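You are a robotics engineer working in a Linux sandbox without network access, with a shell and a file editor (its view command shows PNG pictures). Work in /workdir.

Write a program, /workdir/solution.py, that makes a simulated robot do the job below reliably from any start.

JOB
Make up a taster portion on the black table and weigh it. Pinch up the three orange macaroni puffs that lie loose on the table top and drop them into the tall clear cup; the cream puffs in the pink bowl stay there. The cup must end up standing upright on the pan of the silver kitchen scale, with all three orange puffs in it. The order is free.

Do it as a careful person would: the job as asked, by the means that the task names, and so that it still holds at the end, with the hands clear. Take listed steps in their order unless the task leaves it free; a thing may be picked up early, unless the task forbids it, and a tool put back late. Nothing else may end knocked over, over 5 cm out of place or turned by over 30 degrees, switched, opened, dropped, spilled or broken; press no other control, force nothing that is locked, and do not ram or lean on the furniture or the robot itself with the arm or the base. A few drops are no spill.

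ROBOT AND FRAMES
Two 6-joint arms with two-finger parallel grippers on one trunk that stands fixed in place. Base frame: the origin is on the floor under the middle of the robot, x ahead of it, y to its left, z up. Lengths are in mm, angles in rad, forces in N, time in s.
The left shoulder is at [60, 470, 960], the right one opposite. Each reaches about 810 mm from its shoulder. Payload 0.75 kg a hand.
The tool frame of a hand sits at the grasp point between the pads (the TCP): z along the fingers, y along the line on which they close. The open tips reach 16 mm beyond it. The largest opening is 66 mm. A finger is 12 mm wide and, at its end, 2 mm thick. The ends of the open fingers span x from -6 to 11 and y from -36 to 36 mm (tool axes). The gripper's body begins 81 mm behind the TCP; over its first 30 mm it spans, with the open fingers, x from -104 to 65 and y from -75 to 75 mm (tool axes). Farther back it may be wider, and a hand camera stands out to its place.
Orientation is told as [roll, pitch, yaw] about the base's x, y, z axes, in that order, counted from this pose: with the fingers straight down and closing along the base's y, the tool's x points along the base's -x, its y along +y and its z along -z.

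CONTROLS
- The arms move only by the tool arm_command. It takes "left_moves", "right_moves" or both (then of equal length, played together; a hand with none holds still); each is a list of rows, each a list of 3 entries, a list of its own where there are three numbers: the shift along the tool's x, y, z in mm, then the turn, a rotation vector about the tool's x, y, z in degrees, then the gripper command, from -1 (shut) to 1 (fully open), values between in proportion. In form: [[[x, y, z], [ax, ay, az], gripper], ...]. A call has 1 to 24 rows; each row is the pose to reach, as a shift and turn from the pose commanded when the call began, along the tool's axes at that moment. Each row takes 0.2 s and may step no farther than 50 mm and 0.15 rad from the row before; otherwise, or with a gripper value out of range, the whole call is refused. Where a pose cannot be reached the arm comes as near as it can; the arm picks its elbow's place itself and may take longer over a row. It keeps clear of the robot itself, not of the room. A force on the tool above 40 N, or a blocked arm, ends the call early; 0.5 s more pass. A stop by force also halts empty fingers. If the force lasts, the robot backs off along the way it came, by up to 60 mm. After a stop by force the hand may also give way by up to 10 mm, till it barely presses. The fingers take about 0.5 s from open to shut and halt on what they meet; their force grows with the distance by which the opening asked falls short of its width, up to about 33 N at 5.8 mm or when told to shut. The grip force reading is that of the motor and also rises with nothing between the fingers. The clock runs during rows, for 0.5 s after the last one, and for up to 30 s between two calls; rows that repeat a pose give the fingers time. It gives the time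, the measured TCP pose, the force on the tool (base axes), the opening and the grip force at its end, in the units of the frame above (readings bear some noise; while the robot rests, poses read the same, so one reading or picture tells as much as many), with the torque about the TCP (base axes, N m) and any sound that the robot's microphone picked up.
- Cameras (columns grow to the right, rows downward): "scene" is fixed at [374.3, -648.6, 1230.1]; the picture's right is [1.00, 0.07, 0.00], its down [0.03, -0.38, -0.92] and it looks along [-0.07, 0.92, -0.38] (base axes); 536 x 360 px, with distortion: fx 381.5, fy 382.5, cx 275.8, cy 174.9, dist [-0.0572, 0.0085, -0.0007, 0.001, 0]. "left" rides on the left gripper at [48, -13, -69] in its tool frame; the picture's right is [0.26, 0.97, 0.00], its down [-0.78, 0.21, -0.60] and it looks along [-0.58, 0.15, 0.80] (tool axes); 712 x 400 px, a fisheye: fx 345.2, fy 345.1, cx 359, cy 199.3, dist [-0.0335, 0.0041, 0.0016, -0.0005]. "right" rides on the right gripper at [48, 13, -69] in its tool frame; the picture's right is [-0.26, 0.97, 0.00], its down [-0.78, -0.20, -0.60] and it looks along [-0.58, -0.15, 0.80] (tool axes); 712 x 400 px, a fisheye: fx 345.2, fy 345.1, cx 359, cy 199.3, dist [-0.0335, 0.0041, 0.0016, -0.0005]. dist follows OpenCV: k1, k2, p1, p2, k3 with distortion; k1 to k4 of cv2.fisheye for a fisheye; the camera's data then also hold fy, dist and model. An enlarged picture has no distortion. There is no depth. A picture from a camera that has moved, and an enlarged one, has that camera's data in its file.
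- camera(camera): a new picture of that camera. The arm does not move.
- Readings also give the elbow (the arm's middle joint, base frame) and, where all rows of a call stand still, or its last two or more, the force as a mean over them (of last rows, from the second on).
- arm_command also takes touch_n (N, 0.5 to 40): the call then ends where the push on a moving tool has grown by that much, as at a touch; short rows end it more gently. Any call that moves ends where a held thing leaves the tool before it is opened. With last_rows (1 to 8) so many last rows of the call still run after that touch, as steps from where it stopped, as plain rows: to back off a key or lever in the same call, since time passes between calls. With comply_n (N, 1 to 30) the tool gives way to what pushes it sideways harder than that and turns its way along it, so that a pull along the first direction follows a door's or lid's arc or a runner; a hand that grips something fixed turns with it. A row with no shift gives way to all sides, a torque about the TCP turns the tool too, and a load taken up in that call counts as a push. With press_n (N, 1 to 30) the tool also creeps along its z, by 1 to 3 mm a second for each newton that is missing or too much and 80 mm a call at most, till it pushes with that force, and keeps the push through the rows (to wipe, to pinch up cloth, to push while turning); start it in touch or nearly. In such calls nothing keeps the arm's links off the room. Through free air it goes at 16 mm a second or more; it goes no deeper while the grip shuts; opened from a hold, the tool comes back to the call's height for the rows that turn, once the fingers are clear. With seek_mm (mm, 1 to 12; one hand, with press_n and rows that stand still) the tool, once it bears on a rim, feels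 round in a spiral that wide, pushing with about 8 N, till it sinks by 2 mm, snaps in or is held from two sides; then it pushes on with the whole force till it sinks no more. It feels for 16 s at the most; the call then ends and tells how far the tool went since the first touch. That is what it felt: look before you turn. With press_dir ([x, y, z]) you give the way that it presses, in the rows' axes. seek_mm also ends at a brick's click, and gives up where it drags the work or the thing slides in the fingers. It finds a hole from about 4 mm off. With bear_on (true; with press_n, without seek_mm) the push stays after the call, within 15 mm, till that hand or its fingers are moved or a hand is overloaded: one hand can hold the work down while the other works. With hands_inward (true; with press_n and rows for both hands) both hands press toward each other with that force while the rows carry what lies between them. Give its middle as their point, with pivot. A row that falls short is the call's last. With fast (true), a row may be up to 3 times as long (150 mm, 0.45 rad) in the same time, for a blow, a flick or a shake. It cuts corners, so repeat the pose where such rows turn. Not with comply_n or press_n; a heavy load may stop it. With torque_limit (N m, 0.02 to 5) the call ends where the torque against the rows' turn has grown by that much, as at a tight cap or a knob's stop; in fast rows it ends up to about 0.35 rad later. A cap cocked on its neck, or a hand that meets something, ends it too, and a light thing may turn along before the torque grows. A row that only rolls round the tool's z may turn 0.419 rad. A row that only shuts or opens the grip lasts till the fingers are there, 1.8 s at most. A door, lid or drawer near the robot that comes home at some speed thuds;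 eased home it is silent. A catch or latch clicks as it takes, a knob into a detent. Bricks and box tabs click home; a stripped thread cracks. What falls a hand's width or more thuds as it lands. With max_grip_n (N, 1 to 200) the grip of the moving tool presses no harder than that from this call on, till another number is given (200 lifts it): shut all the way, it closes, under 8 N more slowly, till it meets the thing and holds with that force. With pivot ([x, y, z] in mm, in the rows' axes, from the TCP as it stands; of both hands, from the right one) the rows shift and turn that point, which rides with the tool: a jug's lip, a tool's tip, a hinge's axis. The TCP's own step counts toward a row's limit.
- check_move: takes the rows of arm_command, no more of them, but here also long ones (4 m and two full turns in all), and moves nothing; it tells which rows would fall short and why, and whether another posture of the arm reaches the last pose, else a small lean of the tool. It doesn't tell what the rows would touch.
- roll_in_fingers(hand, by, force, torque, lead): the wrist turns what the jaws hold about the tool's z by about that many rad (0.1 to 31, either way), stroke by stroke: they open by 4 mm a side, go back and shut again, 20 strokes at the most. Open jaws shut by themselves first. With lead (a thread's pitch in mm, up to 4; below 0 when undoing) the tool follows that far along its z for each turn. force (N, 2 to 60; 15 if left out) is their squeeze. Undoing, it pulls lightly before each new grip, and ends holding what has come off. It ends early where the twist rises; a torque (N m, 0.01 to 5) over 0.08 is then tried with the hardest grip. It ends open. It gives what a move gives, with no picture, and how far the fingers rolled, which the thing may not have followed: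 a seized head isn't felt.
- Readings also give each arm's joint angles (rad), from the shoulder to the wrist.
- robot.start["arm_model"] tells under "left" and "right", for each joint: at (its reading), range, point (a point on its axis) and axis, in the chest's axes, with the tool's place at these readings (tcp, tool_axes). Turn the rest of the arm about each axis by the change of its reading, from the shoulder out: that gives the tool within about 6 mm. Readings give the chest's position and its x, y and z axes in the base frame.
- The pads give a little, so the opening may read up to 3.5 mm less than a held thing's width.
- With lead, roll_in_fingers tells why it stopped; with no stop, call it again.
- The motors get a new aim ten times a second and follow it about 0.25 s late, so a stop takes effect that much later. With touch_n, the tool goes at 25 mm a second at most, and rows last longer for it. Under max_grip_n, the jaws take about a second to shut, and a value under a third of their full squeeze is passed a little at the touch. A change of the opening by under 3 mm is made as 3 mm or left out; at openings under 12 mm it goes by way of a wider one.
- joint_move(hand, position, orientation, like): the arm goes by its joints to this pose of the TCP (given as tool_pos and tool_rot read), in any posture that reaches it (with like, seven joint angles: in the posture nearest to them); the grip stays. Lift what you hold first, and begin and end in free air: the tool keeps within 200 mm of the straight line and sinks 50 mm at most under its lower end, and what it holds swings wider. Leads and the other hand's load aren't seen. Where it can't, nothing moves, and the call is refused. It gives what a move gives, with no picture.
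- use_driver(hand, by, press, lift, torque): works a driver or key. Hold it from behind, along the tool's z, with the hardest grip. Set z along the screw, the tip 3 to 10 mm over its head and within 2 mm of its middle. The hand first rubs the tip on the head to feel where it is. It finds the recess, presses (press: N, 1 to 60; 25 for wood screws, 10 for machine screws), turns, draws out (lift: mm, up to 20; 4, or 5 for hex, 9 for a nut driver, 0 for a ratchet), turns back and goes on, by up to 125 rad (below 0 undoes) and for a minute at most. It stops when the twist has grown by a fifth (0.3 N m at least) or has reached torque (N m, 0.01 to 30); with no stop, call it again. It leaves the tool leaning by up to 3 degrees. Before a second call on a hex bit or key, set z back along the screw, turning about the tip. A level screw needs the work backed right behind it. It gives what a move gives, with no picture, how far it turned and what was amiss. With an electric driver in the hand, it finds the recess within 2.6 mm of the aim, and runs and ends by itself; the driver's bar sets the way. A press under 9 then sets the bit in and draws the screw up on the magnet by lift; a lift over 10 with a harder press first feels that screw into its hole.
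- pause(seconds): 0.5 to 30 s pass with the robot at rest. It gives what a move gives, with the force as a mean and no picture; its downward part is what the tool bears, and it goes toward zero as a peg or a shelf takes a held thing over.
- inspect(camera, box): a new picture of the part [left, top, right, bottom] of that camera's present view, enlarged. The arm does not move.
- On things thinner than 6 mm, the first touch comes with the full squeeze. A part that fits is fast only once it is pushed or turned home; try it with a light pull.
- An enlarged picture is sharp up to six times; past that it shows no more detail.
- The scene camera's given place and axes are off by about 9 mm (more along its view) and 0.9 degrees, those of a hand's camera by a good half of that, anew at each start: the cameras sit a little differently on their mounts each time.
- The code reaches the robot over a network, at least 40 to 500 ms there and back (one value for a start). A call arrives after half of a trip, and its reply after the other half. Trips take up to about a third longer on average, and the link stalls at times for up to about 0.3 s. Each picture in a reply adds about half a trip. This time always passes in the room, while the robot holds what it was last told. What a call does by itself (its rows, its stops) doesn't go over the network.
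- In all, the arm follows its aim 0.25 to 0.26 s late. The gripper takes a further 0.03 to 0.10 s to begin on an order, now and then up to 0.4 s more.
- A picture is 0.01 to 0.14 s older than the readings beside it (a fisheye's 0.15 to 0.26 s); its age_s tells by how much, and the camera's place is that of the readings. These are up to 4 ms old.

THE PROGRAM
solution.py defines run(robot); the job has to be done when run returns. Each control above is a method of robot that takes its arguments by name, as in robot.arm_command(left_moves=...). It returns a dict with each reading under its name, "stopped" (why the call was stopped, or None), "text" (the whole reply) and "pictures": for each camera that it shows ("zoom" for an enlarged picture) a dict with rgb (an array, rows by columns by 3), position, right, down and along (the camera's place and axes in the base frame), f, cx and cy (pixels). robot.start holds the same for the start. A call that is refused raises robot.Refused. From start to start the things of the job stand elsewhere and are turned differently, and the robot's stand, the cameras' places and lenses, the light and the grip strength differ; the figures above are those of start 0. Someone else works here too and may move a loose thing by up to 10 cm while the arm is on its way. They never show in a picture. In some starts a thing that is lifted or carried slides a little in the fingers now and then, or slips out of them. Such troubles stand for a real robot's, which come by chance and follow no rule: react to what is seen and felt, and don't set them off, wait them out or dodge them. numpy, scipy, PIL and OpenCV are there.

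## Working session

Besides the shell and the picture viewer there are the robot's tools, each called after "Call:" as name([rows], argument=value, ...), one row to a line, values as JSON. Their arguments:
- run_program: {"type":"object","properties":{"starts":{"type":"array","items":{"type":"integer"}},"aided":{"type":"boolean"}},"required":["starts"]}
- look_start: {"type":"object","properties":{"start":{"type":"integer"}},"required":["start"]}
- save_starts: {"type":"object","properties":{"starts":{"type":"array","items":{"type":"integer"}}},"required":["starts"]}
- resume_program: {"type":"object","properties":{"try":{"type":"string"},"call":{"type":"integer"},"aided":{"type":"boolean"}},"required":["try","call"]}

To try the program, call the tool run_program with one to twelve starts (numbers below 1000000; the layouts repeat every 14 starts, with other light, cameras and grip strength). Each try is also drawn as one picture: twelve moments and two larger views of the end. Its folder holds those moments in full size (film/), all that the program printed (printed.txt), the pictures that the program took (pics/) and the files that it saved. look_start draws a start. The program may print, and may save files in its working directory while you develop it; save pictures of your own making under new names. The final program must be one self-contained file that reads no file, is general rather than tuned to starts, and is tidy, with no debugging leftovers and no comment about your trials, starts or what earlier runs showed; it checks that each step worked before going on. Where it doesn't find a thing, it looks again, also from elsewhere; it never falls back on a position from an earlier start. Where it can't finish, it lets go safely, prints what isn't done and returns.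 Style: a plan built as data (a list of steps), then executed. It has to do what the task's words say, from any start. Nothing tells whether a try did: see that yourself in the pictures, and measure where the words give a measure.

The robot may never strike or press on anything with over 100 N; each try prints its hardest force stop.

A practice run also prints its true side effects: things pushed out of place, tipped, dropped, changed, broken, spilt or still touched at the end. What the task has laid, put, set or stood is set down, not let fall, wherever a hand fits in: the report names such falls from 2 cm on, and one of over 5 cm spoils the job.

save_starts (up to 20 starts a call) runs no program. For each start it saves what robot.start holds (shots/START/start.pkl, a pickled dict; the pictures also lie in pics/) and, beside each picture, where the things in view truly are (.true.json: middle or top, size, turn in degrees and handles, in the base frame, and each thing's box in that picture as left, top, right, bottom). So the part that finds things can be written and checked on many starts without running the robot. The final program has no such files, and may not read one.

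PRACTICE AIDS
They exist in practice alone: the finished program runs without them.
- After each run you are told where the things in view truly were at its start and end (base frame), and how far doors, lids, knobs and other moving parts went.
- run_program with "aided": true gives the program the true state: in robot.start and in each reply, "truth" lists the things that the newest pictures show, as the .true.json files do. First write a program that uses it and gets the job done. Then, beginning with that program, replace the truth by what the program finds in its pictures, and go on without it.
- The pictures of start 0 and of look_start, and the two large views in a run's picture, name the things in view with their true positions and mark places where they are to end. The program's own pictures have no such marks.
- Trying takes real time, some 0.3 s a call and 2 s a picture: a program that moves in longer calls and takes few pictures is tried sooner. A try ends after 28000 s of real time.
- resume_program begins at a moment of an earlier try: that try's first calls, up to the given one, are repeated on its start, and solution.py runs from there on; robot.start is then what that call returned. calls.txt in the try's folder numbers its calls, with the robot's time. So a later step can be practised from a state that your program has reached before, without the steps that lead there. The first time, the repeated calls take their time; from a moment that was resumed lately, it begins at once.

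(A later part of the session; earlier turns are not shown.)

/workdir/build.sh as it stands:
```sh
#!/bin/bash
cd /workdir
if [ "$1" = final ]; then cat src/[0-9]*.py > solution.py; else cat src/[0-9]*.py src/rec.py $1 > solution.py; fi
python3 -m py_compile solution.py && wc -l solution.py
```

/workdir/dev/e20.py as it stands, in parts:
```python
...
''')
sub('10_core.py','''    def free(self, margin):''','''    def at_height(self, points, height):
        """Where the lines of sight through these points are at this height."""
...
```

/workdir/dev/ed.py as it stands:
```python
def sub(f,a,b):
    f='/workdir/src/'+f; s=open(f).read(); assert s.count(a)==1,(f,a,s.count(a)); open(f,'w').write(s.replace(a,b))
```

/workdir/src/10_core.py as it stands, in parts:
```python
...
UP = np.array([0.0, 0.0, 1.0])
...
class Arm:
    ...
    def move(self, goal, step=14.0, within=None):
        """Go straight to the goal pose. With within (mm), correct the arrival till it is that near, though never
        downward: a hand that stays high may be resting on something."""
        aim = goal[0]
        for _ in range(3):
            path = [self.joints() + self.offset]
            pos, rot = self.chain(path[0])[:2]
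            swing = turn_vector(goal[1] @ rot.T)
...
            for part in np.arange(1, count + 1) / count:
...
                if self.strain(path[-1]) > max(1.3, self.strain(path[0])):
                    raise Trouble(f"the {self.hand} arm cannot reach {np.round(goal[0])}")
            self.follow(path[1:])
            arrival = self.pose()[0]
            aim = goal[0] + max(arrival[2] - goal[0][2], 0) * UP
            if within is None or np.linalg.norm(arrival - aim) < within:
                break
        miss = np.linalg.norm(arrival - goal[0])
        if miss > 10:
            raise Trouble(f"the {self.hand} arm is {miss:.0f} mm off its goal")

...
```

```bash
cd /workdir/dev && python3 - <<'E'
from ed import sub
sub('10_core.py','''correct the arrival till it is that near, though never
        downward: a hand that stays high may be resting on something."""
        aim = goal[0]
''','''correct the arrival till it is that near, but to no
        lower than the hand has been: one that stays high may be resting on something."""
        aim, high = goal[0], np.inf
''')
sub('10_core.py','''            aim = goal[0] + max(arrival[2] - goal[0][2], 0) * UP
''','''            high = np.clip(arrival[2] - goal[0][2], 0, high)
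            aim = goal[0] + high * UP
''')
E
cd /workdir; ./build.sh final; awk 'length>120' solution.py; diff final_candidate_3.py solution.py; md5sum solution.py; cp solution.py final_candidate_4.py; rm -rf src_cand4; cp -r src src_cand4
```

```text
1439 solution.py
283c283,285
<         """Go straight to the goal pose; with within (mm), correct the arrival till it is that near."""
---
>         """Go straight to the goal pose. With within (mm), correct the arrival till it is that near, but to no
>         lower than the hand has been: one that stays high may be resting on something."""
>         aim, high = goal[0], np.inf
288c290
<             count = 1 + int(max(np.linalg.norm(goal[0] - pos), 330 * np.linalg.norm(swing)) / step)
---
>             count = 1 + int(max(np.linalg.norm(aim - pos), 330 * np.linalg.norm(swing)) / step)
290c292
<                 path.append(self.solve(pos + part * (goal[0] - pos), turn(part * swing) @ rot, path[-1]))
---
>                 path.append(self.solve(pos + part * (aim - pos), turn(part * swing) @ rot, path[-1]))
294,295c296,299
<             miss = np.linalg.norm(self.pose()[0] - goal[0])
<             if within is None or miss < within:
---
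>             arrival = self.pose()[0]
>             high = np.clip(arrival[2] - goal[0][2], 0, high)
>             aim = goal[0] + high * UP
>             if within is None or np.linalg.norm(arrival - aim) < within:
296a301
>         miss = np.linalg.norm(arrival - goal[0])
1311,1312c1316,1319
<         arm.move(puff_pose(puff, yaw, tilt), step=8, within=2.2)
<         arm.grip(0, PUFF_GRIP.force)
---
>         arm.move(puff_pose(puff + UP, yaw, tilt), step=8, within=2.2)      # the hand tends to arrive low
>         if arm.grip(0, PUFF_GRIP.force) > PUFF_GRIP.widths[1]:      # a fingertip may be dragging on the table
>             arm.move(shifted(arm.pose(), 3 * UP))
>             arm.grip(0, PUFF_GRIP.force)
20d677ed77ed549fe36584d01717bf8b  solution.py
```

Call:
run_program(starts=[136,137,138,139,140,141,142,143,144,145,146,147], aided=false)

```text
start 136: the program ran to its end; ended at 236 s after 137 calls; force stops 0; side effects: none; picture: runs/025_start136/film.png
truly, at the start (base frame, mm): macaroni puff middle [301.0, -136.0, 728.0], turned 117.0 degrees; clear cup middle [541.0, 103.0, 795.0], turned -33.0 degrees; macaroni puff middle [418.0, -118.0, 728.0], turned 117.0 degrees; macaroni puff middle [440.0, -5.0, 728.0], turned 158.0 degrees; kitchen scale pan top [380.0, 148.0, 738.0], turned 0.0 degrees; kitchen scale middle [380.0, 130.0, 729.0], turned 0.0 degrees; kitchen scale tare button middle [435.0, 44.0, 739.0], slid to -0.0 (shut 0.0, open 2.0); fan rotor middle [577.0, -91.0, 825.0], turned to -0.0 degrees (shut 0.0, open 360.0); fan head middle [579.0, -93.0, 822.0], turned to 42.0 degrees (shut 0.0, open 60.0); clear tub middle [344.0, 308.0, 752.0], turned -89.0 degrees; zip bag middle [340.0, 308.0, 725.0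]; zip bag middle [314.0, 302.0, 725.0]; zip bag middle [294.0, 314.0, 724.0]; zip bag middle [345.0, 320.0, 727.0]; zip bag middle [295.0, 318.0, 726.0]; zip bag middle [382.0, 323.0, 725.0]
truly, at the end (base frame, mm): macaroni puff middle [373.0, 159.0, 750.0], turned -22.0 degrees; clear cup middle [381.0, 146.0, 813.0], turned -32.0 degrees; macaroni puff middle [391.0, 159.0, 749.0], turned 52.0 degrees; macaroni puff middle [392.0, 141.0, 749.0], turned -131.0 degrees; kitchen scale pan top [380.0, 148.0, 738.0], turned 0.0 degrees; clear tub middle [344.0, 308.0, 752.0], turned -89.0 degrees; zip bag middle [295.0, 318.0, 726.0]; zip bag middle [314.0, 302.0, 725.0]; zip bag middle [294.0, 314.0, 724.0]; zip bag middle [340.0, 308.0, 725.0]; zip bag middle [345.0, 320.0, 727.0]; zip bag middle [382.0, 323.0, 725.0]; zip bag middle [390.0, 325.0, 724.0]; kitchen scale middle [380.0, 130.0, 729.0], turned 0.0 degrees; macaroni puff middle [318.0, 439.0, 731.0], turned -70.0 degrees; macaroni puff middle [302.0, 447.0, 731.0], turned -65.0 degrees
truly, parts that move: kitchen scale tare button slides from 0 (shut) to 2 (open) mm: -0 at the start, -0 to -0 on the way, -0 at the end; fan rotor turns from 0 (shut) to 360 (open) degrees: -0 at the start, -0 to -0 on the way, -0 at the end; fan head turns from 0 (shut) to 60 (open) degrees: 42 at the start, 42 to 42 on the way, 42 at the end; box front flap turns from 0 (shut) to 170 (open) degrees: -0 at the start, -0 to -0 on the way, -0 at the end; box back flap turns from 0 (shut) to 170 (open) degrees: -0 at the start, -0 to -0 on the way, -0 at the end; fan switch slides from 0 (shut) to 14 (open) mm: 0 at the start, 0 to 0 on the way, 0 at the end
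Done: the cup stands on the pan with the three orange puffs in it.

start 137: the program ran to its end; ended at 205 s after 134 calls; force stops 0; side effects: none; picture: runs/025_start137/film.png
truly, at the start (base frame, mm): macaroni puff middle [449.0, -16.0, 728.0], turned 125.0 degrees; clear cup middle [536.0, 152.0, 795.0], turned -122.0 degrees; macaroni puff middle [294.0, -88.0, 728.0], turned -140.0 degrees; macaroni puff middle [501.0, 47.0, 728.0], turned -32.0 degrees; kitchen scale pan top [380.0, 148.0, 738.0], turned 0.0 degrees; kitchen scale tare button middle [435.0, 44.0, 739.0], slid to -0.0 (shut 0.0, open 2.0); box front flap middle [612.0, 401.0, 927.0], turned to -0.0 degrees (shut 0.0, open 170.0); fan rotor middle [577.0, -91.0, 825.0], turned to -0.0 degrees (shut 0.0, open 360.0); clear tub middle [345.0, 308.0, 752.0], turned -89.0 degrees; fan head middle [579.0, -93.0, 822.0], turned to 42.0 degrees (shut 0.0, open 60.0); glove pack middle [633.0, 402.0, 922.0], its own corners [[540.0, 447.0, 866.0], [570.0, 321.0, 866.0], [767.0, 367.0, 931.0], [738.0, 494.0, 931.0]], 84% lying open; kitchen scale middle [380.0, 130.0, 729.0], turned 0.0 degrees; zip bag middle [340.0, 308.0, 725.0]; zip bag middle [314.0, 302.0, 725.0]; zip bag middle [345.0, 319.0, 727.0]; zip bag middle [295.0, 318.0, 726.0]
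truly, at the end (base frame, mm): macaroni puff middle [381.0, 144.0, 749.0], turned -129.0 degrees; clear cup middle [381.0, 145.0, 813.0], turned -123.0 degrees; macaroni puff middle [385.0, 160.0, 749.0], turned 132.0 degrees; macaroni puff middle [369.0, 134.0, 749.0], turned -136.0 degrees; kitchen scale pan top [380.0, 148.0, 738.0], turned 0.0 degrees; clear tub middle [345.0, 308.0, 752.0], turned -89.0 degrees; zip bag middle [295.0, 318.0, 726.0]; zip bag middle [314.0, 302.0, 725.0]; zip bag middle [294.0, 314.0, 724.0]; zip bag middle [340.0, 308.0, 725.0]; zip bag middle [345.0, 319.0, 727.0]; zip bag middle [383.0, 323.0, 725.0]; zip bag middle [390.0, 325.0, 724.0]; kitchen scale middle [380.0, 130.0, 729.0], turned 0.0 degrees; macaroni puff middle [318.0, 439.0, 731.0], turned -70.0 degrees; macaroni puff middle [302.0, 447.0, 731.0], turned -65.0 degrees
truly, parts that move: kitchen scale tare button slides from 0 (shut) to 2 (open) mm: -0 at the start, -0 to -0 on the way, -0 at the end; box front flap turns from 0 (shut) to 170 (open) degrees: -0 at the start, -0 to -0 on the way, -0 at the end; fan rotor turns from 0 (shut) to 360 (open) degrees: -0 at the start, -0 to -0 on the way, -0 at the end; fan head turns from 0 (shut) to 60 (open) degrees: 42 at the start, 42 to 42 on the way, 42 at the end; fan switch slides from 0 (shut) to 14 (open) mm: 0 at the start, 0 to 0 on the way, 0 at the end
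Done: the cup stands on the pan with the three orange puffs in it.

start 138: the program ran to its end; ended at 255 s after 138 calls; force stops 0; side effects: none; picture: runs/025_start138/film.png
truly, at the start (base frame, mm): macaroni puff middle [311.0, -83.0, 728.0], turned -65.0 degrees; clear cup middle [662.0, 149.0, 795.0], turned 136.0 degrees; macaroni puff middle [349.0, -91.0, 728.0], turned -179.0 degrees; macaroni puff middle [449.0, 7.0, 728.0], turned 166.0 degrees; kitchen scale pan top [380.0, 198.0, 738.0], turned 0.0 degrees; fan rotor middle [577.0, -41.0, 825.0], turned to -0.0 degrees (shut 0.0, open 360.0); fan head middle [579.0, -43.0, 822.0], turned to 42.0 degrees (shut 0.0, open 60.0); kitchen scale tare button middle [435.0, 94.0, 739.0], slid to -0.0 (shut 0.0, open 2.0); kitchen scale middle [380.0, 180.0, 729.0], turned 0.0 degrees; clear tub middle [345.0, 358.0, 752.0], turned -89.0 degrees; zip bag middle [314.0, 352.0, 725.0]; zip bag middle [340.0, 358.0, 725.0]; zip bag middle [295.0, 368.0, 726.0]; zip bag middle [294.0, 364.0, 724.0]; zip bag middle [345.0, 369.0, 727.0]; zip bag middle [383.0, 373.0, 725.0]
truly, at the end (base frame, mm): macaroni puff middle [370.0, 203.0, 750.0], turned -169.0 degrees; clear cup middle [383.0, 193.0, 813.0], turned 164.0 degrees; macaroni puff middle [380.0, 177.0, 750.0], turned 19.0 degrees; macaroni puff middle [391.0, 205.0, 749.0], turned 146.0 degrees; kitchen scale pan top [380.0, 198.0, 738.0], turned 0.0 degrees; clear tub middle [345.0, 358.0, 752.0], turned -89.0 degrees; zip bag middle [314.0, 352.0, 725.0]; zip bag middle [295.0, 368.0, 726.0]; zip bag middle [294.0, 364.0, 724.0]; zip bag middle [340.0, 358.0, 725.0]; zip bag middle [345.0, 369.0, 727.0]; kitchen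 scale middle [380.0, 180.0, 729.0], turned 0.0 degrees; zip bag middle [383.0, 373.0, 725.0]; zip bag middle [390.0, 375.0, 724.0]; macaroni puff middle [318.0, 489.0, 731.0], turned -70.0 degrees; macaroni puff middle [302.0, 497.0, 731.0], turned -65.0 degrees
truly, parts that move: fan rotor turns from 0 (shut) to 360 (open) degrees: -0 at the start, -0 to -0 on the way, -0 at the end; fan head turns from 0 (shut) to 60 (open) degrees: 42 at the start, 42 to 42 on the way, 42 at the end; kitchen scale tare button slides from 0 (shut) to 2 (open) mm: -0 at the start, -0 to -0 on the way, -0 at the end; fan switch slides from 0 (shut) to 14 (open) mm: 0 at the start, 0 to 0 on the way, 0 at the end; box front flap turns from 0 (shut) to 170 (open) degrees: -0 at the start, -0 to -0 on the way, -0 at the end; box back flap turns from 0 (shut) to 170 (open) degrees: -0 at the start, -0 to -0 on the way, -0 at the end
Done: the cup stands on the pan with the three orange puffs in it.

start 139: the program ran to its end; ended at 227 s after 138 calls; force stops 0; side effects: none; picture: runs/025_start139/film.png
truly, at the start (base frame, mm): macaroni puff middle [357.0, -85.0, 728.0], turned -120.0 degrees; clear cup middle [559.0, 36.0, 795.0], turned 19.0 degrees; macaroni puff middle [308.0, -127.0, 728.0], turned 119.0 degrees; macaroni puff middle [329.0, -161.0, 728.0], turned 47.0 degrees; kitchen scale pan top [380.0, 98.0, 738.0], turned 0.0 degrees; kitchen scale middle [380.0, 80.0, 729.0], turned 0.0 degrees; clear tub middle [344.0, 258.0, 752.0], turned -89.0 degrees; kitchen scale tare button middle [435.0, -6.0, 739.0], slid to -0.0 (shut 0.0, open 2.0); zip bag middle [314.0, 252.0, 725.0]; zip bag middle [340.0, 258.0, 725.0]; zip bag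 middle [294.0, 264.0, 724.0]; zip bag middle [295.0, 268.0, 726.0]; zip bag middle [345.0, 270.0, 727.0]; zip bag middle [382.0, 273.0, 725.0]; zip bag middle [390.0, 275.0, 724.0]; fan rotor middle [577.0, -141.0, 825.0], turned to -0.0 degrees (shut 0.0, open 360.0)
truly, at the end (base frame, mm): macaroni puff middle [363.0, 95.0, 750.0], turned 69.0 degrees; clear cup middle [379.0, 97.0, 813.0], turned 19.0 degrees; macaroni puff middle [394.0, 96.0, 749.0], turned 118.0 degrees; macaroni puff middle [373.0, 111.0, 749.0], turned 79.0 degrees; kitchen scale pan top [380.0, 98.0, 738.0], turned 0.0 degrees; clear tub middle [344.0, 258.0, 752.0], turned -89.0 degrees; zip bag middle [295.0, 268.0, 726.0]; zip bag middle [294.0, 264.0, 724.0]; zip bag middle [314.0, 252.0, 725.0]; zip bag middle [340.0, 258.0, 725.0]; zip bag middle [345.0, 270.0, 727.0]; zip bag middle [382.0, 273.0, 725.0]; zip bag middle [390.0, 275.0, 724.0]; macaroni puff middle [318.0, 389.0, 731.0], turned -70.0 degrees; macaroni puff middle [302.0, 397.0, 731.0], turned -65.0 degrees; macaroni puff middle [290.0, 408.0, 731.0], turned -28.0 degrees
truly, parts that move: kitchen scale tare button slides from 0 (shut) to 2 (open) mm: -0 at the start, -0 to -0 on the way, -0 at the end; fan rotor turns from 0 (shut) to 360 (open) degrees: -0 at the start, -0 to -0 on the way, -0 at the end; box front flap turns from 0 (shut) to 170 (open) degrees: -0 at the start, -0 to -0 on the way, -0 at the end; fan head turns from 0 (shut) to 60 (open) degrees: 42 at the start, 42 to 42 on the way, 42 at the end; box back flap turns from 0 (shut) to 170 (open) degrees: -0 at the start, -0 to -0 on the way, -0 at the end; fan switch slides from 0 (shut) to 14 (open) mm: 0 at the start, 0 to 0 on the way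, 0 at the end
Done: the cup stands on the pan with the three orange puffs in it.

start 140: the program ran to its end; ended at 211 s after 137 calls; force stops 0; side effects: none; picture: runs/025_start140/film.png
truly, at the start (base frame, mm): macaroni puff middle [376.0, -105.0, 728.0], turned 100.0 degrees; clear cup middle [537.0, 96.0, 795.0], turned 55.0 degrees; macaroni puff middle [408.0, -52.0, 728.0], turned -98.0 degrees; macaroni puff middle [339.0, -35.0, 728.0], turned -12.0 degrees; kitchen scale pan top [380.0, 148.0, 738.0], turned 0.0 degrees; kitchen scale middle [380.0, 130.0, 729.0], turned 0.0 degrees; kitchen scale tare button middle [435.0, 44.0, 739.0], slid to -0.0 (shut 0.0, open 2.0); clear tub middle [344.0, 308.0, 752.0], turned -89.0 degrees; zip bag middle [340.0, 308.0, 725.0]; zip bag middle [314.0, 302.0, 725.0]; zip bag middle [345.0, 320.0, 727.0]; zip bag middle [294.0, 314.0, 724.0]; zip bag middle [295.0, 318.0, 726.0]; fan rotor middle [577.0, -91.0, 825.0], turned to -0.0 degrees (shut 0.0, open 360.0); zip bag middle [382.0, 323.0, 725.0]; fan head middle [579.0, -93.0, 822.0], turned to 42.0 degrees (shut 0.0, open 60.0)
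truly, at the end (base frame, mm): macaroni puff middle [367.0, 141.0, 749.0], turned 40.0 degrees; clear cup middle [380.0, 147.0, 813.0], turned 54.0 degrees; macaroni puff middle [389.0, 160.0, 749.0], turned 42.0 degrees; macaroni puff middle [381.0, 147.0, 749.0], turned -130.0 degrees; kitchen scale pan top [380.0, 148.0, 738.0], turned 0.0 degrees; clear tub middle [344.0, 308.0, 752.0], turned -89.0 degrees; zip bag middle [295.0, 318.0, 726.0]; zip bag middle [314.0, 302.0, 725.0]; zip bag middle [294.0, 314.0, 724.0]; zip bag middle [340.0, 308.0, 725.0]; zip bag middle [345.0, 320.0, 727.0]; zip bag middle [382.0, 323.0, 725.0]; zip bag middle [390.0, 325.0, 724.0]; kitchen scale middle [380.0, 130.0, 729.0], turned 0.0 degrees; macaroni puff middle [318.0, 439.0, 731.0], turned -70.0 degrees; macaroni puff middle [302.0, 447.0, 731.0], turned -65.0 degrees
truly, parts that move: kitchen scale tare button slides from 0 (shut) to 2 (open) mm: -0 at the start, -0 to -0 on the way, -0 at the end; fan rotor turns from 0 (shut) to 360 (open) degrees: -0 at the start, -0 to -0 on the way, -0 at the end; fan head turns from 0 (shut) to 60 (open) degrees: 42 at the start, 42 to 42 on the way, 42 at the end; box front flap turns from 0 (shut) to 170 (open) degrees: -0 at the start, -0 to -0 on the way, -0 at the end; fan switch slides from 0 (shut) to 14 (open) mm: 0 at the start, 0 to 0 on the way, 0 at the end
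Done: the cup stands on the pan with the three orange puffs in it.

start 141: the program ran to its end; ended at 212 s after 139 calls; force stops 0; side effects: none; picture: runs/025_start141/film.png
truly, at the start (base frame, mm): macaroni puff middle [310.0, -98.0, 728.0], turned 179.0 degrees; clear cup middle [596.0, 88.0, 795.0], turned -53.0 degrees; macaroni puff middle [425.0, -95.0, 728.0], turned -138.0 degrees; macaroni puff middle [343.0, -130.0, 728.0], turned -137.0 degrees; kitchen scale pan top [380.0, 98.0, 738.0], turned 0.0 degrees; kitchen scale middle [380.0, 80.0, 729.0], turned 0.0 degrees; fan rotor middle [577.0, -141.0, 825.0], turned to -0.0 degrees (shut 0.0, open 360.0); fan head middle [579.0, -143.0, 822.0], turned to 42.0 degrees (shut 0.0, open 60.0); clear tub middle [344.0, 258.0, 752.0], turned -89.0 degrees; kitchen scale tare button middle [435.0, -6.0, 739.0], slid to -0.0 (shut 0.0, open 2.0); zip bag middle [314.0, 252.0, 725.0]; zip bag middle [340.0, 258.0, 725.0]; zip bag middle [294.0, 264.0, 724.0]; zip bag middle [295.0, 268.0, 726.0]; zip bag middle [345.0, 270.0, 727.0]; zip bag middle [382.0, 273.0, 725.0]
truly, at the end (base frame, mm): macaroni puff middle [391.0, 90.0, 749.0], turned 134.0 degrees; clear cup middle [379.0, 98.0, 813.0], turned -59.0 degrees; macaroni puff middle [383.0, 109.0, 749.0], turned 156.0 degrees; macaroni puff middle [366.0, 94.0, 749.0], turned -39.0 degrees; kitchen scale pan top [380.0, 98.0, 738.0], turned 0.0 degrees; clear tub middle [344.0, 258.0, 752.0], turned -89.0 degrees; zip bag middle [295.0, 268.0, 726.0]; zip bag middle [294.0, 264.0, 724.0]; zip bag middle [314.0, 252.0, 725.0]; zip bag middle [340.0, 258.0, 725.0]; zip bag middle [345.0, 270.0, 727.0]; zip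 bag middle [382.0, 273.0, 725.0]; zip bag middle [390.0, 275.0, 724.0]; macaroni puff middle [318.0, 389.0, 731.0], turned -70.0 degrees; macaroni puff middle [302.0, 397.0, 731.0], turned -65.0 degrees; macaroni puff middle [290.0, 408.0, 731.0], turned -28.0 degrees
truly, parts that move: fan rotor turns from 0 (shut) to 360 (open) degrees: -0 at the start, -0 to -0 on the way, -0 at the end; fan head turns from 0 (shut) to 60 (open) degrees: 42 at the start, 42 to 42 on the way, 42 at the end; kitchen scale tare button slides from 0 (shut) to 2 (open) mm: -0 at the start, -0 to -0 on the way, -0 at the end; box front flap turns from 0 (shut) to 170 (open) degrees: -0 at the start, -0 to -0 on the way, -0 at the end; box back flap turns from 0 (shut) to 170 (open) degrees: -0 at the start, -0 to -0 on the way, -0 at the end; fan switch slides from 0 (shut) to 14 (open) mm: 0 at the start, 0 to 0 on the way, 0 at the end
Done: the cup stands on the pan with the three orange puffs in it.

start 142: the program ran to its end; ended at 197 s after 138 calls; force stops 0; side effects: none; picture: runs/025_start142/film.png
truly, at the start (base frame, mm): macaroni puff middle [302.0, -120.0, 728.0], turned 147.0 degrees; clear cup middle [598.0, 115.0, 795.0], turned -88.0 degrees; macaroni puff middle [336.0, -163.0, 728.0], turned 11.0 degrees; macaroni puff middle [447.0, -182.0, 728.0], turned -177.0 degrees; kitchen scale pan top [380.0, 98.0, 738.0], turned 0.0 degrees; fan rotor middle [577.0, -141.0, 825.0], turned to -0.0 degrees (shut 0.0, open 360.0); fan head middle [579.0, -143.0, 822.0], turned to 42.0 degrees (shut 0.0, open 60.0); kitchen scale middle [380.0, 80.0, 729.0], turned 0.0 degrees; clear tub middle [345.0, 258.0, 752.0], turned -89.0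 degrees; zip bag middle [340.0, 258.0, 725.0]; zip bag middle [314.0, 252.0, 725.0]; zip bag middle [345.0, 269.0, 727.0]; zip bag middle [295.0, 268.0, 726.0]; zip bag middle [294.0, 264.0, 724.0]; kitchen scale tare button middle [435.0, -6.0, 739.0], slid to -0.0 (shut 0.0, open 2.0); zip bag middle [383.0, 273.0, 725.0]
truly, at the end (base frame, mm): macaroni puff middle [378.0, 83.0, 750.0], turned -154.0 degrees; clear cup middle [379.0, 95.0, 813.0], turned -88.0 degrees; macaroni puff middle [393.0, 99.0, 749.0], turned 54.0 degrees; macaroni puff middle [371.0, 97.0, 749.0], turned 120.0 degrees; kitchen scale pan top [380.0, 98.0, 738.0], turned 0.0 degrees; clear tub middle [345.0, 258.0, 752.0], turned -89.0 degrees; zip bag middle [295.0, 268.0, 726.0]; zip bag middle [294.0, 264.0, 724.0]; zip bag middle [314.0, 252.0, 725.0]; zip bag middle [340.0, 258.0, 725.0]; zip bag middle [345.0, 269.0, 727.0]; zip bag middle [383.0, 273.0, 725.0]; zip bag middle [390.0, 275.0, 724.0]; macaroni puff middle [318.0, 389.0, 731.0], turned -70.0 degrees; macaroni puff middle [302.0, 397.0, 731.0], turned -65.0 degrees; macaroni puff middle [290.0, 408.0, 731.0], turned -28.0 degrees
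truly, parts that move: fan rotor turns from 0 (shut) to 360 (open) degrees: -0 at the start, -0 to -0 on the way, -0 at the end; fan head turns from 0 (shut) to 60 (open) degrees: 42 at the start, 42 to 42 on the way, 42 at the end; kitchen scale tare button slides from 0 (shut) to 2 (open) mm: -0 at the start, -0 to -0 on the way, -0 at the end; box front flap turns from 0 (shut) to 170 (open) degrees: -0 at the start, -0 to -0 on the way, -0 at the end; box back flap turns from 0 (shut) to 170 (open) degrees: -0 at the start, -0 to -0 on the way, -0 at the end; fan switch slides from 0 (shut) to 14 (open) mm: 0 at the start, 0 to 0 on the way, 0 at the end
Done: the cup stands on the pan with the three orange puffs in it.

start 143: the program ran to its end; ended at 215 s after 136 calls; force stops 0; side effects: none; picture: runs/025_start143/film.png
truly, at the start (base frame, mm): macaroni puff middle [369.0, -108.0, 728.0], turned -148.0 degrees; clear cup middle [575.0, 89.0, 795.0], turned -3.0 degrees; macaroni puff middle [444.0, -123.0, 728.0], turned 100.0 degrees; macaroni puff middle [361.0, -9.0, 728.0], turned 142.0 degrees; kitchen scale pan top [380.0, 148.0, 738.0], turned 0.0 degrees; fan rotor middle [577.0, -91.0, 825.0], turned to -0.0 degrees (shut 0.0, open 360.0); kitchen scale middle [380.0, 130.0, 729.0], turned 0.0 degrees; fan head middle [579.0, -93.0, 822.0], turned to 42.0 degrees (shut 0.0, open 60.0); kitchen scale tare button middle [435.0, 44.0, 739.0], slid to -0.0 (shut 0.0, open 2.0); clear tub middle [344.0, 308.0, 752.0], turned -89.0 degrees; zip bag middle [314.0, 302.0, 725.0]; zip bag middle [340.0, 308.0, 725.0]; zip bag middle [294.0, 314.0, 724.0]; zip bag middle [295.0, 318.0, 726.0]; zip bag middle [345.0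, 320.0, 727.0]; zip bag middle [382.0, 323.0, 725.0]
truly, at the end (base frame, mm): macaroni puff middle [364.0, 143.0, 749.0], turned -123.0 degrees; clear cup middle [378.0, 143.0, 813.0], turned 2.0 degrees; macaroni puff middle [390.0, 154.0, 750.0], turned -92.0 degrees; macaroni puff middle [374.0, 158.0, 750.0], turned 64.0 degrees; kitchen scale pan top [380.0, 148.0, 738.0], turned 0.0 degrees; clear tub middle [344.0, 308.0, 752.0], turned -89.0 degrees; zip bag middle [295.0, 318.0, 726.0]; zip bag middle [314.0, 302.0, 725.0]; zip bag middle [294.0, 314.0, 724.0]; zip bag middle [340.0, 308.0, 725.0]; zip bag middle [345.0, 320.0, 727.0]; zip bag middle [382.0, 323.0, 725.0]; zip bag middle [390.0, 325.0, 724.0]; kitchen scale middle [380.0, 130.0, 729.0], turned 0.0 degrees; macaroni puff middle [318.0, 439.0, 731.0], turned -70.0 degrees; macaroni puff middle [302.0, 447.0, 731.0], turned -65.0 degrees
truly, parts that move: fan rotor turns from 0 (shut) to 360 (open) degrees: -0 at the start, -0 to -0 on the way, -0 at the end; fan head turns from 0 (shut) to 60 (open) degrees: 42 at the start, 42 to 42 on the way, 42 at the end; kitchen scale tare button slides from 0 (shut) to 2 (open) mm: -0 at the start, -0 to -0 on the way, -0 at the end; fan switch slides from 0 (shut) to 14 (open) mm: 0 at the start, 0 to 0 on the way, 0 at the end; box front flap turns from 0 (shut) to 170 (open) degrees: -0 at the start, -0 to -0 on the way, -0 at the end
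Done: the cup stands on the pan with the three orange puffs in it.

start 144: the program ran to its end; ended at 231 s after 141 calls; force stops 0; side effects: none; picture: runs/025_start144/film.png
truly, at the start (base frame, mm): macaroni puff middle [355.0, -144.0, 728.0], turned 93.0 degrees; clear cup middle [587.0, 158.0, 795.0], turned -12.0 degrees; macaroni puff middle [307.0, -17.0, 728.0], turned -160.0 degrees; macaroni puff middle [498.0, 54.0, 728.0], turned 86.0 degrees; kitchen scale pan top [380.0, 148.0, 738.0], turned 0.0 degrees; kitchen scale tare button middle [435.0, 44.0, 739.0], slid to -0.0 (shut 0.0, open 2.0); fan rotor middle [577.0, -91.0, 825.0], turned to -0.0 degrees (shut 0.0, open 360.0); fan head middle [579.0, -93.0, 822.0], turned to 42.0 degrees (shut 0.0, open 60.0); kitchen scale middle [380.0, 130.0, 729.0], turned 0.0 degrees; clear tub middle [345.0, 308.0, 752.0], turned -89.0 degrees; zip bag middle [314.0, 302.0, 725.0]; zip bag middle [340.0, 308.0, 725.0]; zip bag middle [294.0, 314.0, 724.0]; zip bag middle [295.0, 318.0, 726.0]; zip bag middle [345.0, 319.0, 727.0]; zip bag middle [383.0, 323.0, 725.0]
truly, at the end (base frame, mm): macaroni puff middle [368.0, 154.0, 749.0], turned 26.0 degrees; clear cup middle [379.0, 145.0, 813.0], turned -12.0 degrees; macaroni puff middle [391.0, 137.0, 749.0], turned -67.0 degrees; macaroni puff middle [385.0, 156.0, 749.0], turned -20.0 degrees; kitchen scale pan top [380.0, 148.0, 738.0], turned 0.0 degrees; clear tub middle [345.0, 308.0, 752.0], turned -89.0 degrees; zip bag middle [295.0, 318.0, 726.0]; zip bag middle [314.0, 302.0, 725.0]; zip bag middle [294.0, 314.0, 724.0]; zip bag middle [340.0, 308.0, 725.0]; zip bag middle [345.0, 319.0, 727.0]; zip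 bag middle [383.0, 323.0, 725.0]; zip bag middle [390.0, 325.0, 724.0]; kitchen scale middle [380.0, 130.0, 729.0], turned 0.0 degrees; macaroni puff middle [318.0, 439.0, 731.0], turned -70.0 degrees; macaroni puff middle [302.0, 447.0, 731.0], turned -65.0 degrees
truly, parts that move: kitchen scale tare button slides from 0 (shut) to 2 (open) mm: -0 at the start, -0 to -0 on the way, -0 at the end; fan rotor turns from 0 (shut) to 360 (open) degrees: -0 at the start, -0 to -0 on the way, -0 at the end; fan head turns from 0 (shut) to 60 (open) degrees: 42 at the start, 42 to 42 on the way, 42 at the end; box front flap turns from 0 (shut) to 170 (open) degrees: -0 at the start, -0 to -0 on the way, -0 at the end; box back flap turns from 0 (shut) to 170 (open) degrees: -0 at the start, -0 to -0 on the way, -0 at the end; fan switch slides from 0 (shut) to 14 (open) mm: 0 at the start, 0 to 0 on the way, 0 at the end
Done: the cup stands on the pan with the three orange puffs in it.

start 145: the program ran to its end; ended at 210 s after 137 calls; force stops 0; side effects: none; picture: runs/025_start145/film.png
truly, at the start (base frame, mm): macaroni puff middle [456.0, -38.0, 728.0], turned -139.0 degrees; clear cup middle [573.0, 118.0, 795.0], turned 132.0 degrees; macaroni puff middle [365.0, -16.0, 728.0], turned -7.0 degrees; macaroni puff middle [407.0, -108.0, 728.0], turned -87.0 degrees; kitchen scale pan top [380.0, 148.0, 738.0], turned 0.0 degrees; kitchen scale middle [380.0, 130.0, 729.0], turned 0.0 degrees; clear tub middle [345.0, 308.0, 752.0], turned -89.0 degrees; kitchen scale tare button middle [435.0, 44.0, 739.0], slid to -0.0 (shut 0.0, open 2.0); zip bag middle [314.0, 302.0, 725.0]; zip bag middle [340.0, 308.0, 725.0];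 zip bag middle [294.0, 314.0, 724.0]; zip bag middle [295.0, 318.0, 726.0]; zip bag middle [345.0, 319.0, 727.0]; zip bag middle [383.0, 323.0, 725.0]; zip bag middle [390.0, 325.0, 724.0]; box front flap middle [612.0, 401.0, 927.0], turned to -0.0 degrees (shut 0.0, open 170.0)
truly, at the end (base frame, mm): macaroni puff middle [379.0, 133.0, 749.0], turned -69.0 degrees; clear cup middle [381.0, 144.0, 813.0], turned 133.0 degrees; macaroni puff middle [378.0, 156.0, 749.0], turned 100.0 degrees; macaroni puff middle [394.0, 143.0, 749.0], turned 100.0 degrees; kitchen scale pan top [380.0, 148.0, 738.0], turned 0.0 degrees; clear tub middle [345.0, 308.0, 752.0], turned -89.0 degrees; zip bag middle [295.0, 318.0, 726.0]; zip bag middle [314.0, 302.0, 725.0]; zip bag middle [294.0, 314.0, 724.0]; zip bag middle [340.0, 308.0, 725.0]; zip bag middle [345.0, 319.0, 727.0]; zip bag middle [383.0, 323.0, 725.0]; zip bag middle [390.0, 325.0, 724.0]; kitchen scale middle [380.0, 130.0, 729.0], turned 0.0 degrees; macaroni puff middle [318.0, 439.0, 731.0], turned -70.0 degrees; macaroni puff middle [302.0, 447.0, 731.0], turned -65.0 degrees
truly, parts that move: kitchen scale tare button slides from 0 (shut) to 2 (open) mm: -0 at the start, -0 to -0 on the way, -0 at the end; box front flap turns from 0 (shut) to 170 (open) degrees: -0 at the start, -0 to -0 on the way, -0 at the end; fan rotor turns from 0 (shut) to 360 (open) degrees: -0 at the start, -0 to -0 on the way, -0 at the end; fan head turns from 0 (shut) to 60 (open) degrees: 42 at the start, 42 to 42 on the way, 42 at the end; box back flap turns from 0 (shut) to 170 (open) degrees: -0 at the start, -0 to -0 on the way, -0 at the end; fan switch slides from 0 (shut) to 14 (open) mm: 0 at the start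, 0 to 0 on the way, 0 at the end
Done: the cup stands on the pan with the three orange puffs in it.

start 146: the program ran to its end; ended at 206 s after 137 calls; force stops 0; side effects: none; picture: runs/025_start146/film.png
truly, at the start (base frame, mm): macaroni puff middle [335.0, -168.0, 728.0], turned 9.0 degrees; clear cup middle [528.0, 55.0, 795.0], turned 0.0 degrees; macaroni puff middle [289.0, -124.0, 728.0], turned 8.0 degrees; macaroni puff middle [323.0, -70.0, 728.0], turned 157.0 degrees; kitchen scale pan top [380.0, 98.0, 738.0], turned 0.0 degrees; kitchen scale middle [380.0, 80.0, 729.0], turned 0.0 degrees; fan rotor middle [577.0, -141.0, 825.0], turned to -0.0 degrees (shut 0.0, open 360.0); fan head middle [579.0, -143.0, 822.0], turned to 42.0 degrees (shut 0.0, open 60.0); clear tub middle [344.0, 258.0, 752.0], turned -89.0 degrees; zip bag middle [314.0, 252.0, 725.0]; kitchen scale tare button middle [435.0, -6.0, 739.0], slid to -0.0 (shut 0.0, open 2.0); zip bag middle [340.0, 258.0, 725.0]; zip bag middle [294.0, 264.0, 724.0]; zip bag middle [295.0, 268.0, 726.0]; zip bag middle [345.0, 270.0, 727.0]; zip bag middle [382.0, 273.0, 725.0]
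truly, at the end (base frame, mm): macaroni puff middle [373.0, 107.0, 749.0], turned -86.0 degrees; clear cup middle [379.0, 95.0, 813.0], turned -7.0 degrees; macaroni puff middle [390.0, 103.0, 749.0], turned 30.0 degrees; macaroni puff middle [389.0, 85.0, 749.0], turned -73.0 degrees; kitchen scale pan top [380.0, 98.0, 738.0], turned 0.0 degrees; clear tub middle [344.0, 258.0, 752.0], turned -89.0 degrees; zip bag middle [295.0, 268.0, 726.0]; zip bag middle [294.0, 264.0, 724.0]; zip bag middle [314.0, 252.0, 725.0]; zip bag middle [340.0, 258.0, 725.0]; zip bag middle [345.0, 270.0, 727.0]; zip bag middle [382.0, 273.0, 725.0]; zip bag middle [390.0, 275.0, 724.0]; macaroni puff middle [318.0, 389.0, 731.0], turned -70.0 degrees; macaroni puff middle [302.0, 397.0, 731.0], turned -65.0 degrees; macaroni puff middle [290.0, 408.0, 731.0], turned -28.0 degrees
truly, parts that move: fan rotor turns from 0 (shut) to 360 (open) degrees: -0 at the start, -0 to -0 on the way, -0 at the end; fan head turns from 0 (shut) to 60 (open) degrees: 42 at the start, 42 to 42 on the way, 42 at the end; kitchen scale tare button slides from 0 (shut) to 2 (open) mm: -0 at the start, -0 to -0 on the way, -0 at the end; box front flap turns from 0 (shut) to 170 (open) degrees: -0 at the start, -0 to -0 on the way, -0 at the end; fan switch slides from 0 (shut) to 14 (open) mm: 0 at the start, 0 to 0 on the way, 0 at the end
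Done: the cup stands on the pan with the three orange puffs in it.

start 147: the program ran to its end; ended at 219 s after 137 calls; force stops 0; side effects: none; picture: runs/025_start147/film.png
truly, at the start (base frame, mm): macaroni puff middle [412.0, -122.0, 728.0], turned 83.0 degrees; clear cup middle [546.0, 87.0, 795.0], turned 79.0 degrees; macaroni puff middle [380.0, -192.0, 728.0], turned 176.0 degrees; macaroni puff middle [387.0, -58.0, 728.0], turned -15.0 degrees; kitchen scale pan top [380.0, 98.0, 738.0], turned 0.0 degrees; kitchen scale middle [380.0, 80.0, 729.0], turned 0.0 degrees; clear tub middle [345.0, 258.0, 752.0], turned -89.0 degrees; kitchen scale tare button middle [435.0, -6.0, 739.0], slid to -0.0 (shut 0.0, open 2.0); zip bag middle [314.0, 252.0, 725.0]; zip bag middle [340.0, 258.0, 725.0]; zip bag middle [294.0, 264.0, 724.0]; zip bag middle [295.0, 268.0, 726.0]; zip bag middle [345.0, 269.0, 727.0]; fan rotor middle [577.0, -141.0, 825.0], turned to -0.0 degrees (shut 0.0, open 360.0); fan head middle [579.0, -143.0, 822.0], turned to 42.0 degrees (shut 0.0, open 60.0); zip bag middle [383.0, 273.0, 725.0]
truly, at the end (base frame, mm): macaroni puff middle [376.0, 79.0, 749.0], turned -69.0 degrees; clear cup middle [382.0, 94.0, 813.0], turned 75.0 degrees; macaroni puff middle [395.0, 88.0, 749.0], turned 61.0 degrees; macaroni puff middle [378.0, 106.0, 749.0], turned -28.0 degrees; kitchen scale pan top [380.0, 98.0, 738.0], turned 0.0 degrees; clear tub middle [345.0, 258.0, 752.0], turned -89.0 degrees; zip bag middle [295.0, 268.0, 726.0]; zip bag middle [294.0, 264.0, 724.0]; zip bag middle [314.0, 252.0, 725.0]; zip bag middle [340.0, 258.0, 725.0]; zip bag middle [345.0, 269.0, 727.0]; zip bag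 middle [383.0, 273.0, 725.0]; zip bag middle [390.0, 275.0, 724.0]; macaroni puff middle [318.0, 389.0, 731.0], turned -70.0 degrees; macaroni puff middle [302.0, 397.0, 731.0], turned -65.0 degrees; macaroni puff middle [290.0, 408.0, 731.0], turned -28.0 degrees
truly, parts that move: kitchen scale tare button slides from 0 (shut) to 2 (open) mm: -0 at the start, -0 to -0 on the way, -0 at the end; fan rotor turns from 0 (shut) to 360 (open) degrees: -0 at the start, -0 to -0 on the way, -0 at the end; fan head turns from 0 (shut) to 60 (open) degrees: 42 at the start, 42 to 42 on the way, 42 at the end; box front flap turns from 0 (shut) to 170 (open) degrees: -0 at the start, -0 to -0 on the way, -0 at the end; fan switch slides from 0 (shut) to 14 (open) mm: 0 at the start, 0 to 0 on the way, 0 at the end
Done: the cup stands on the pan with the three orange puffs in it.
```

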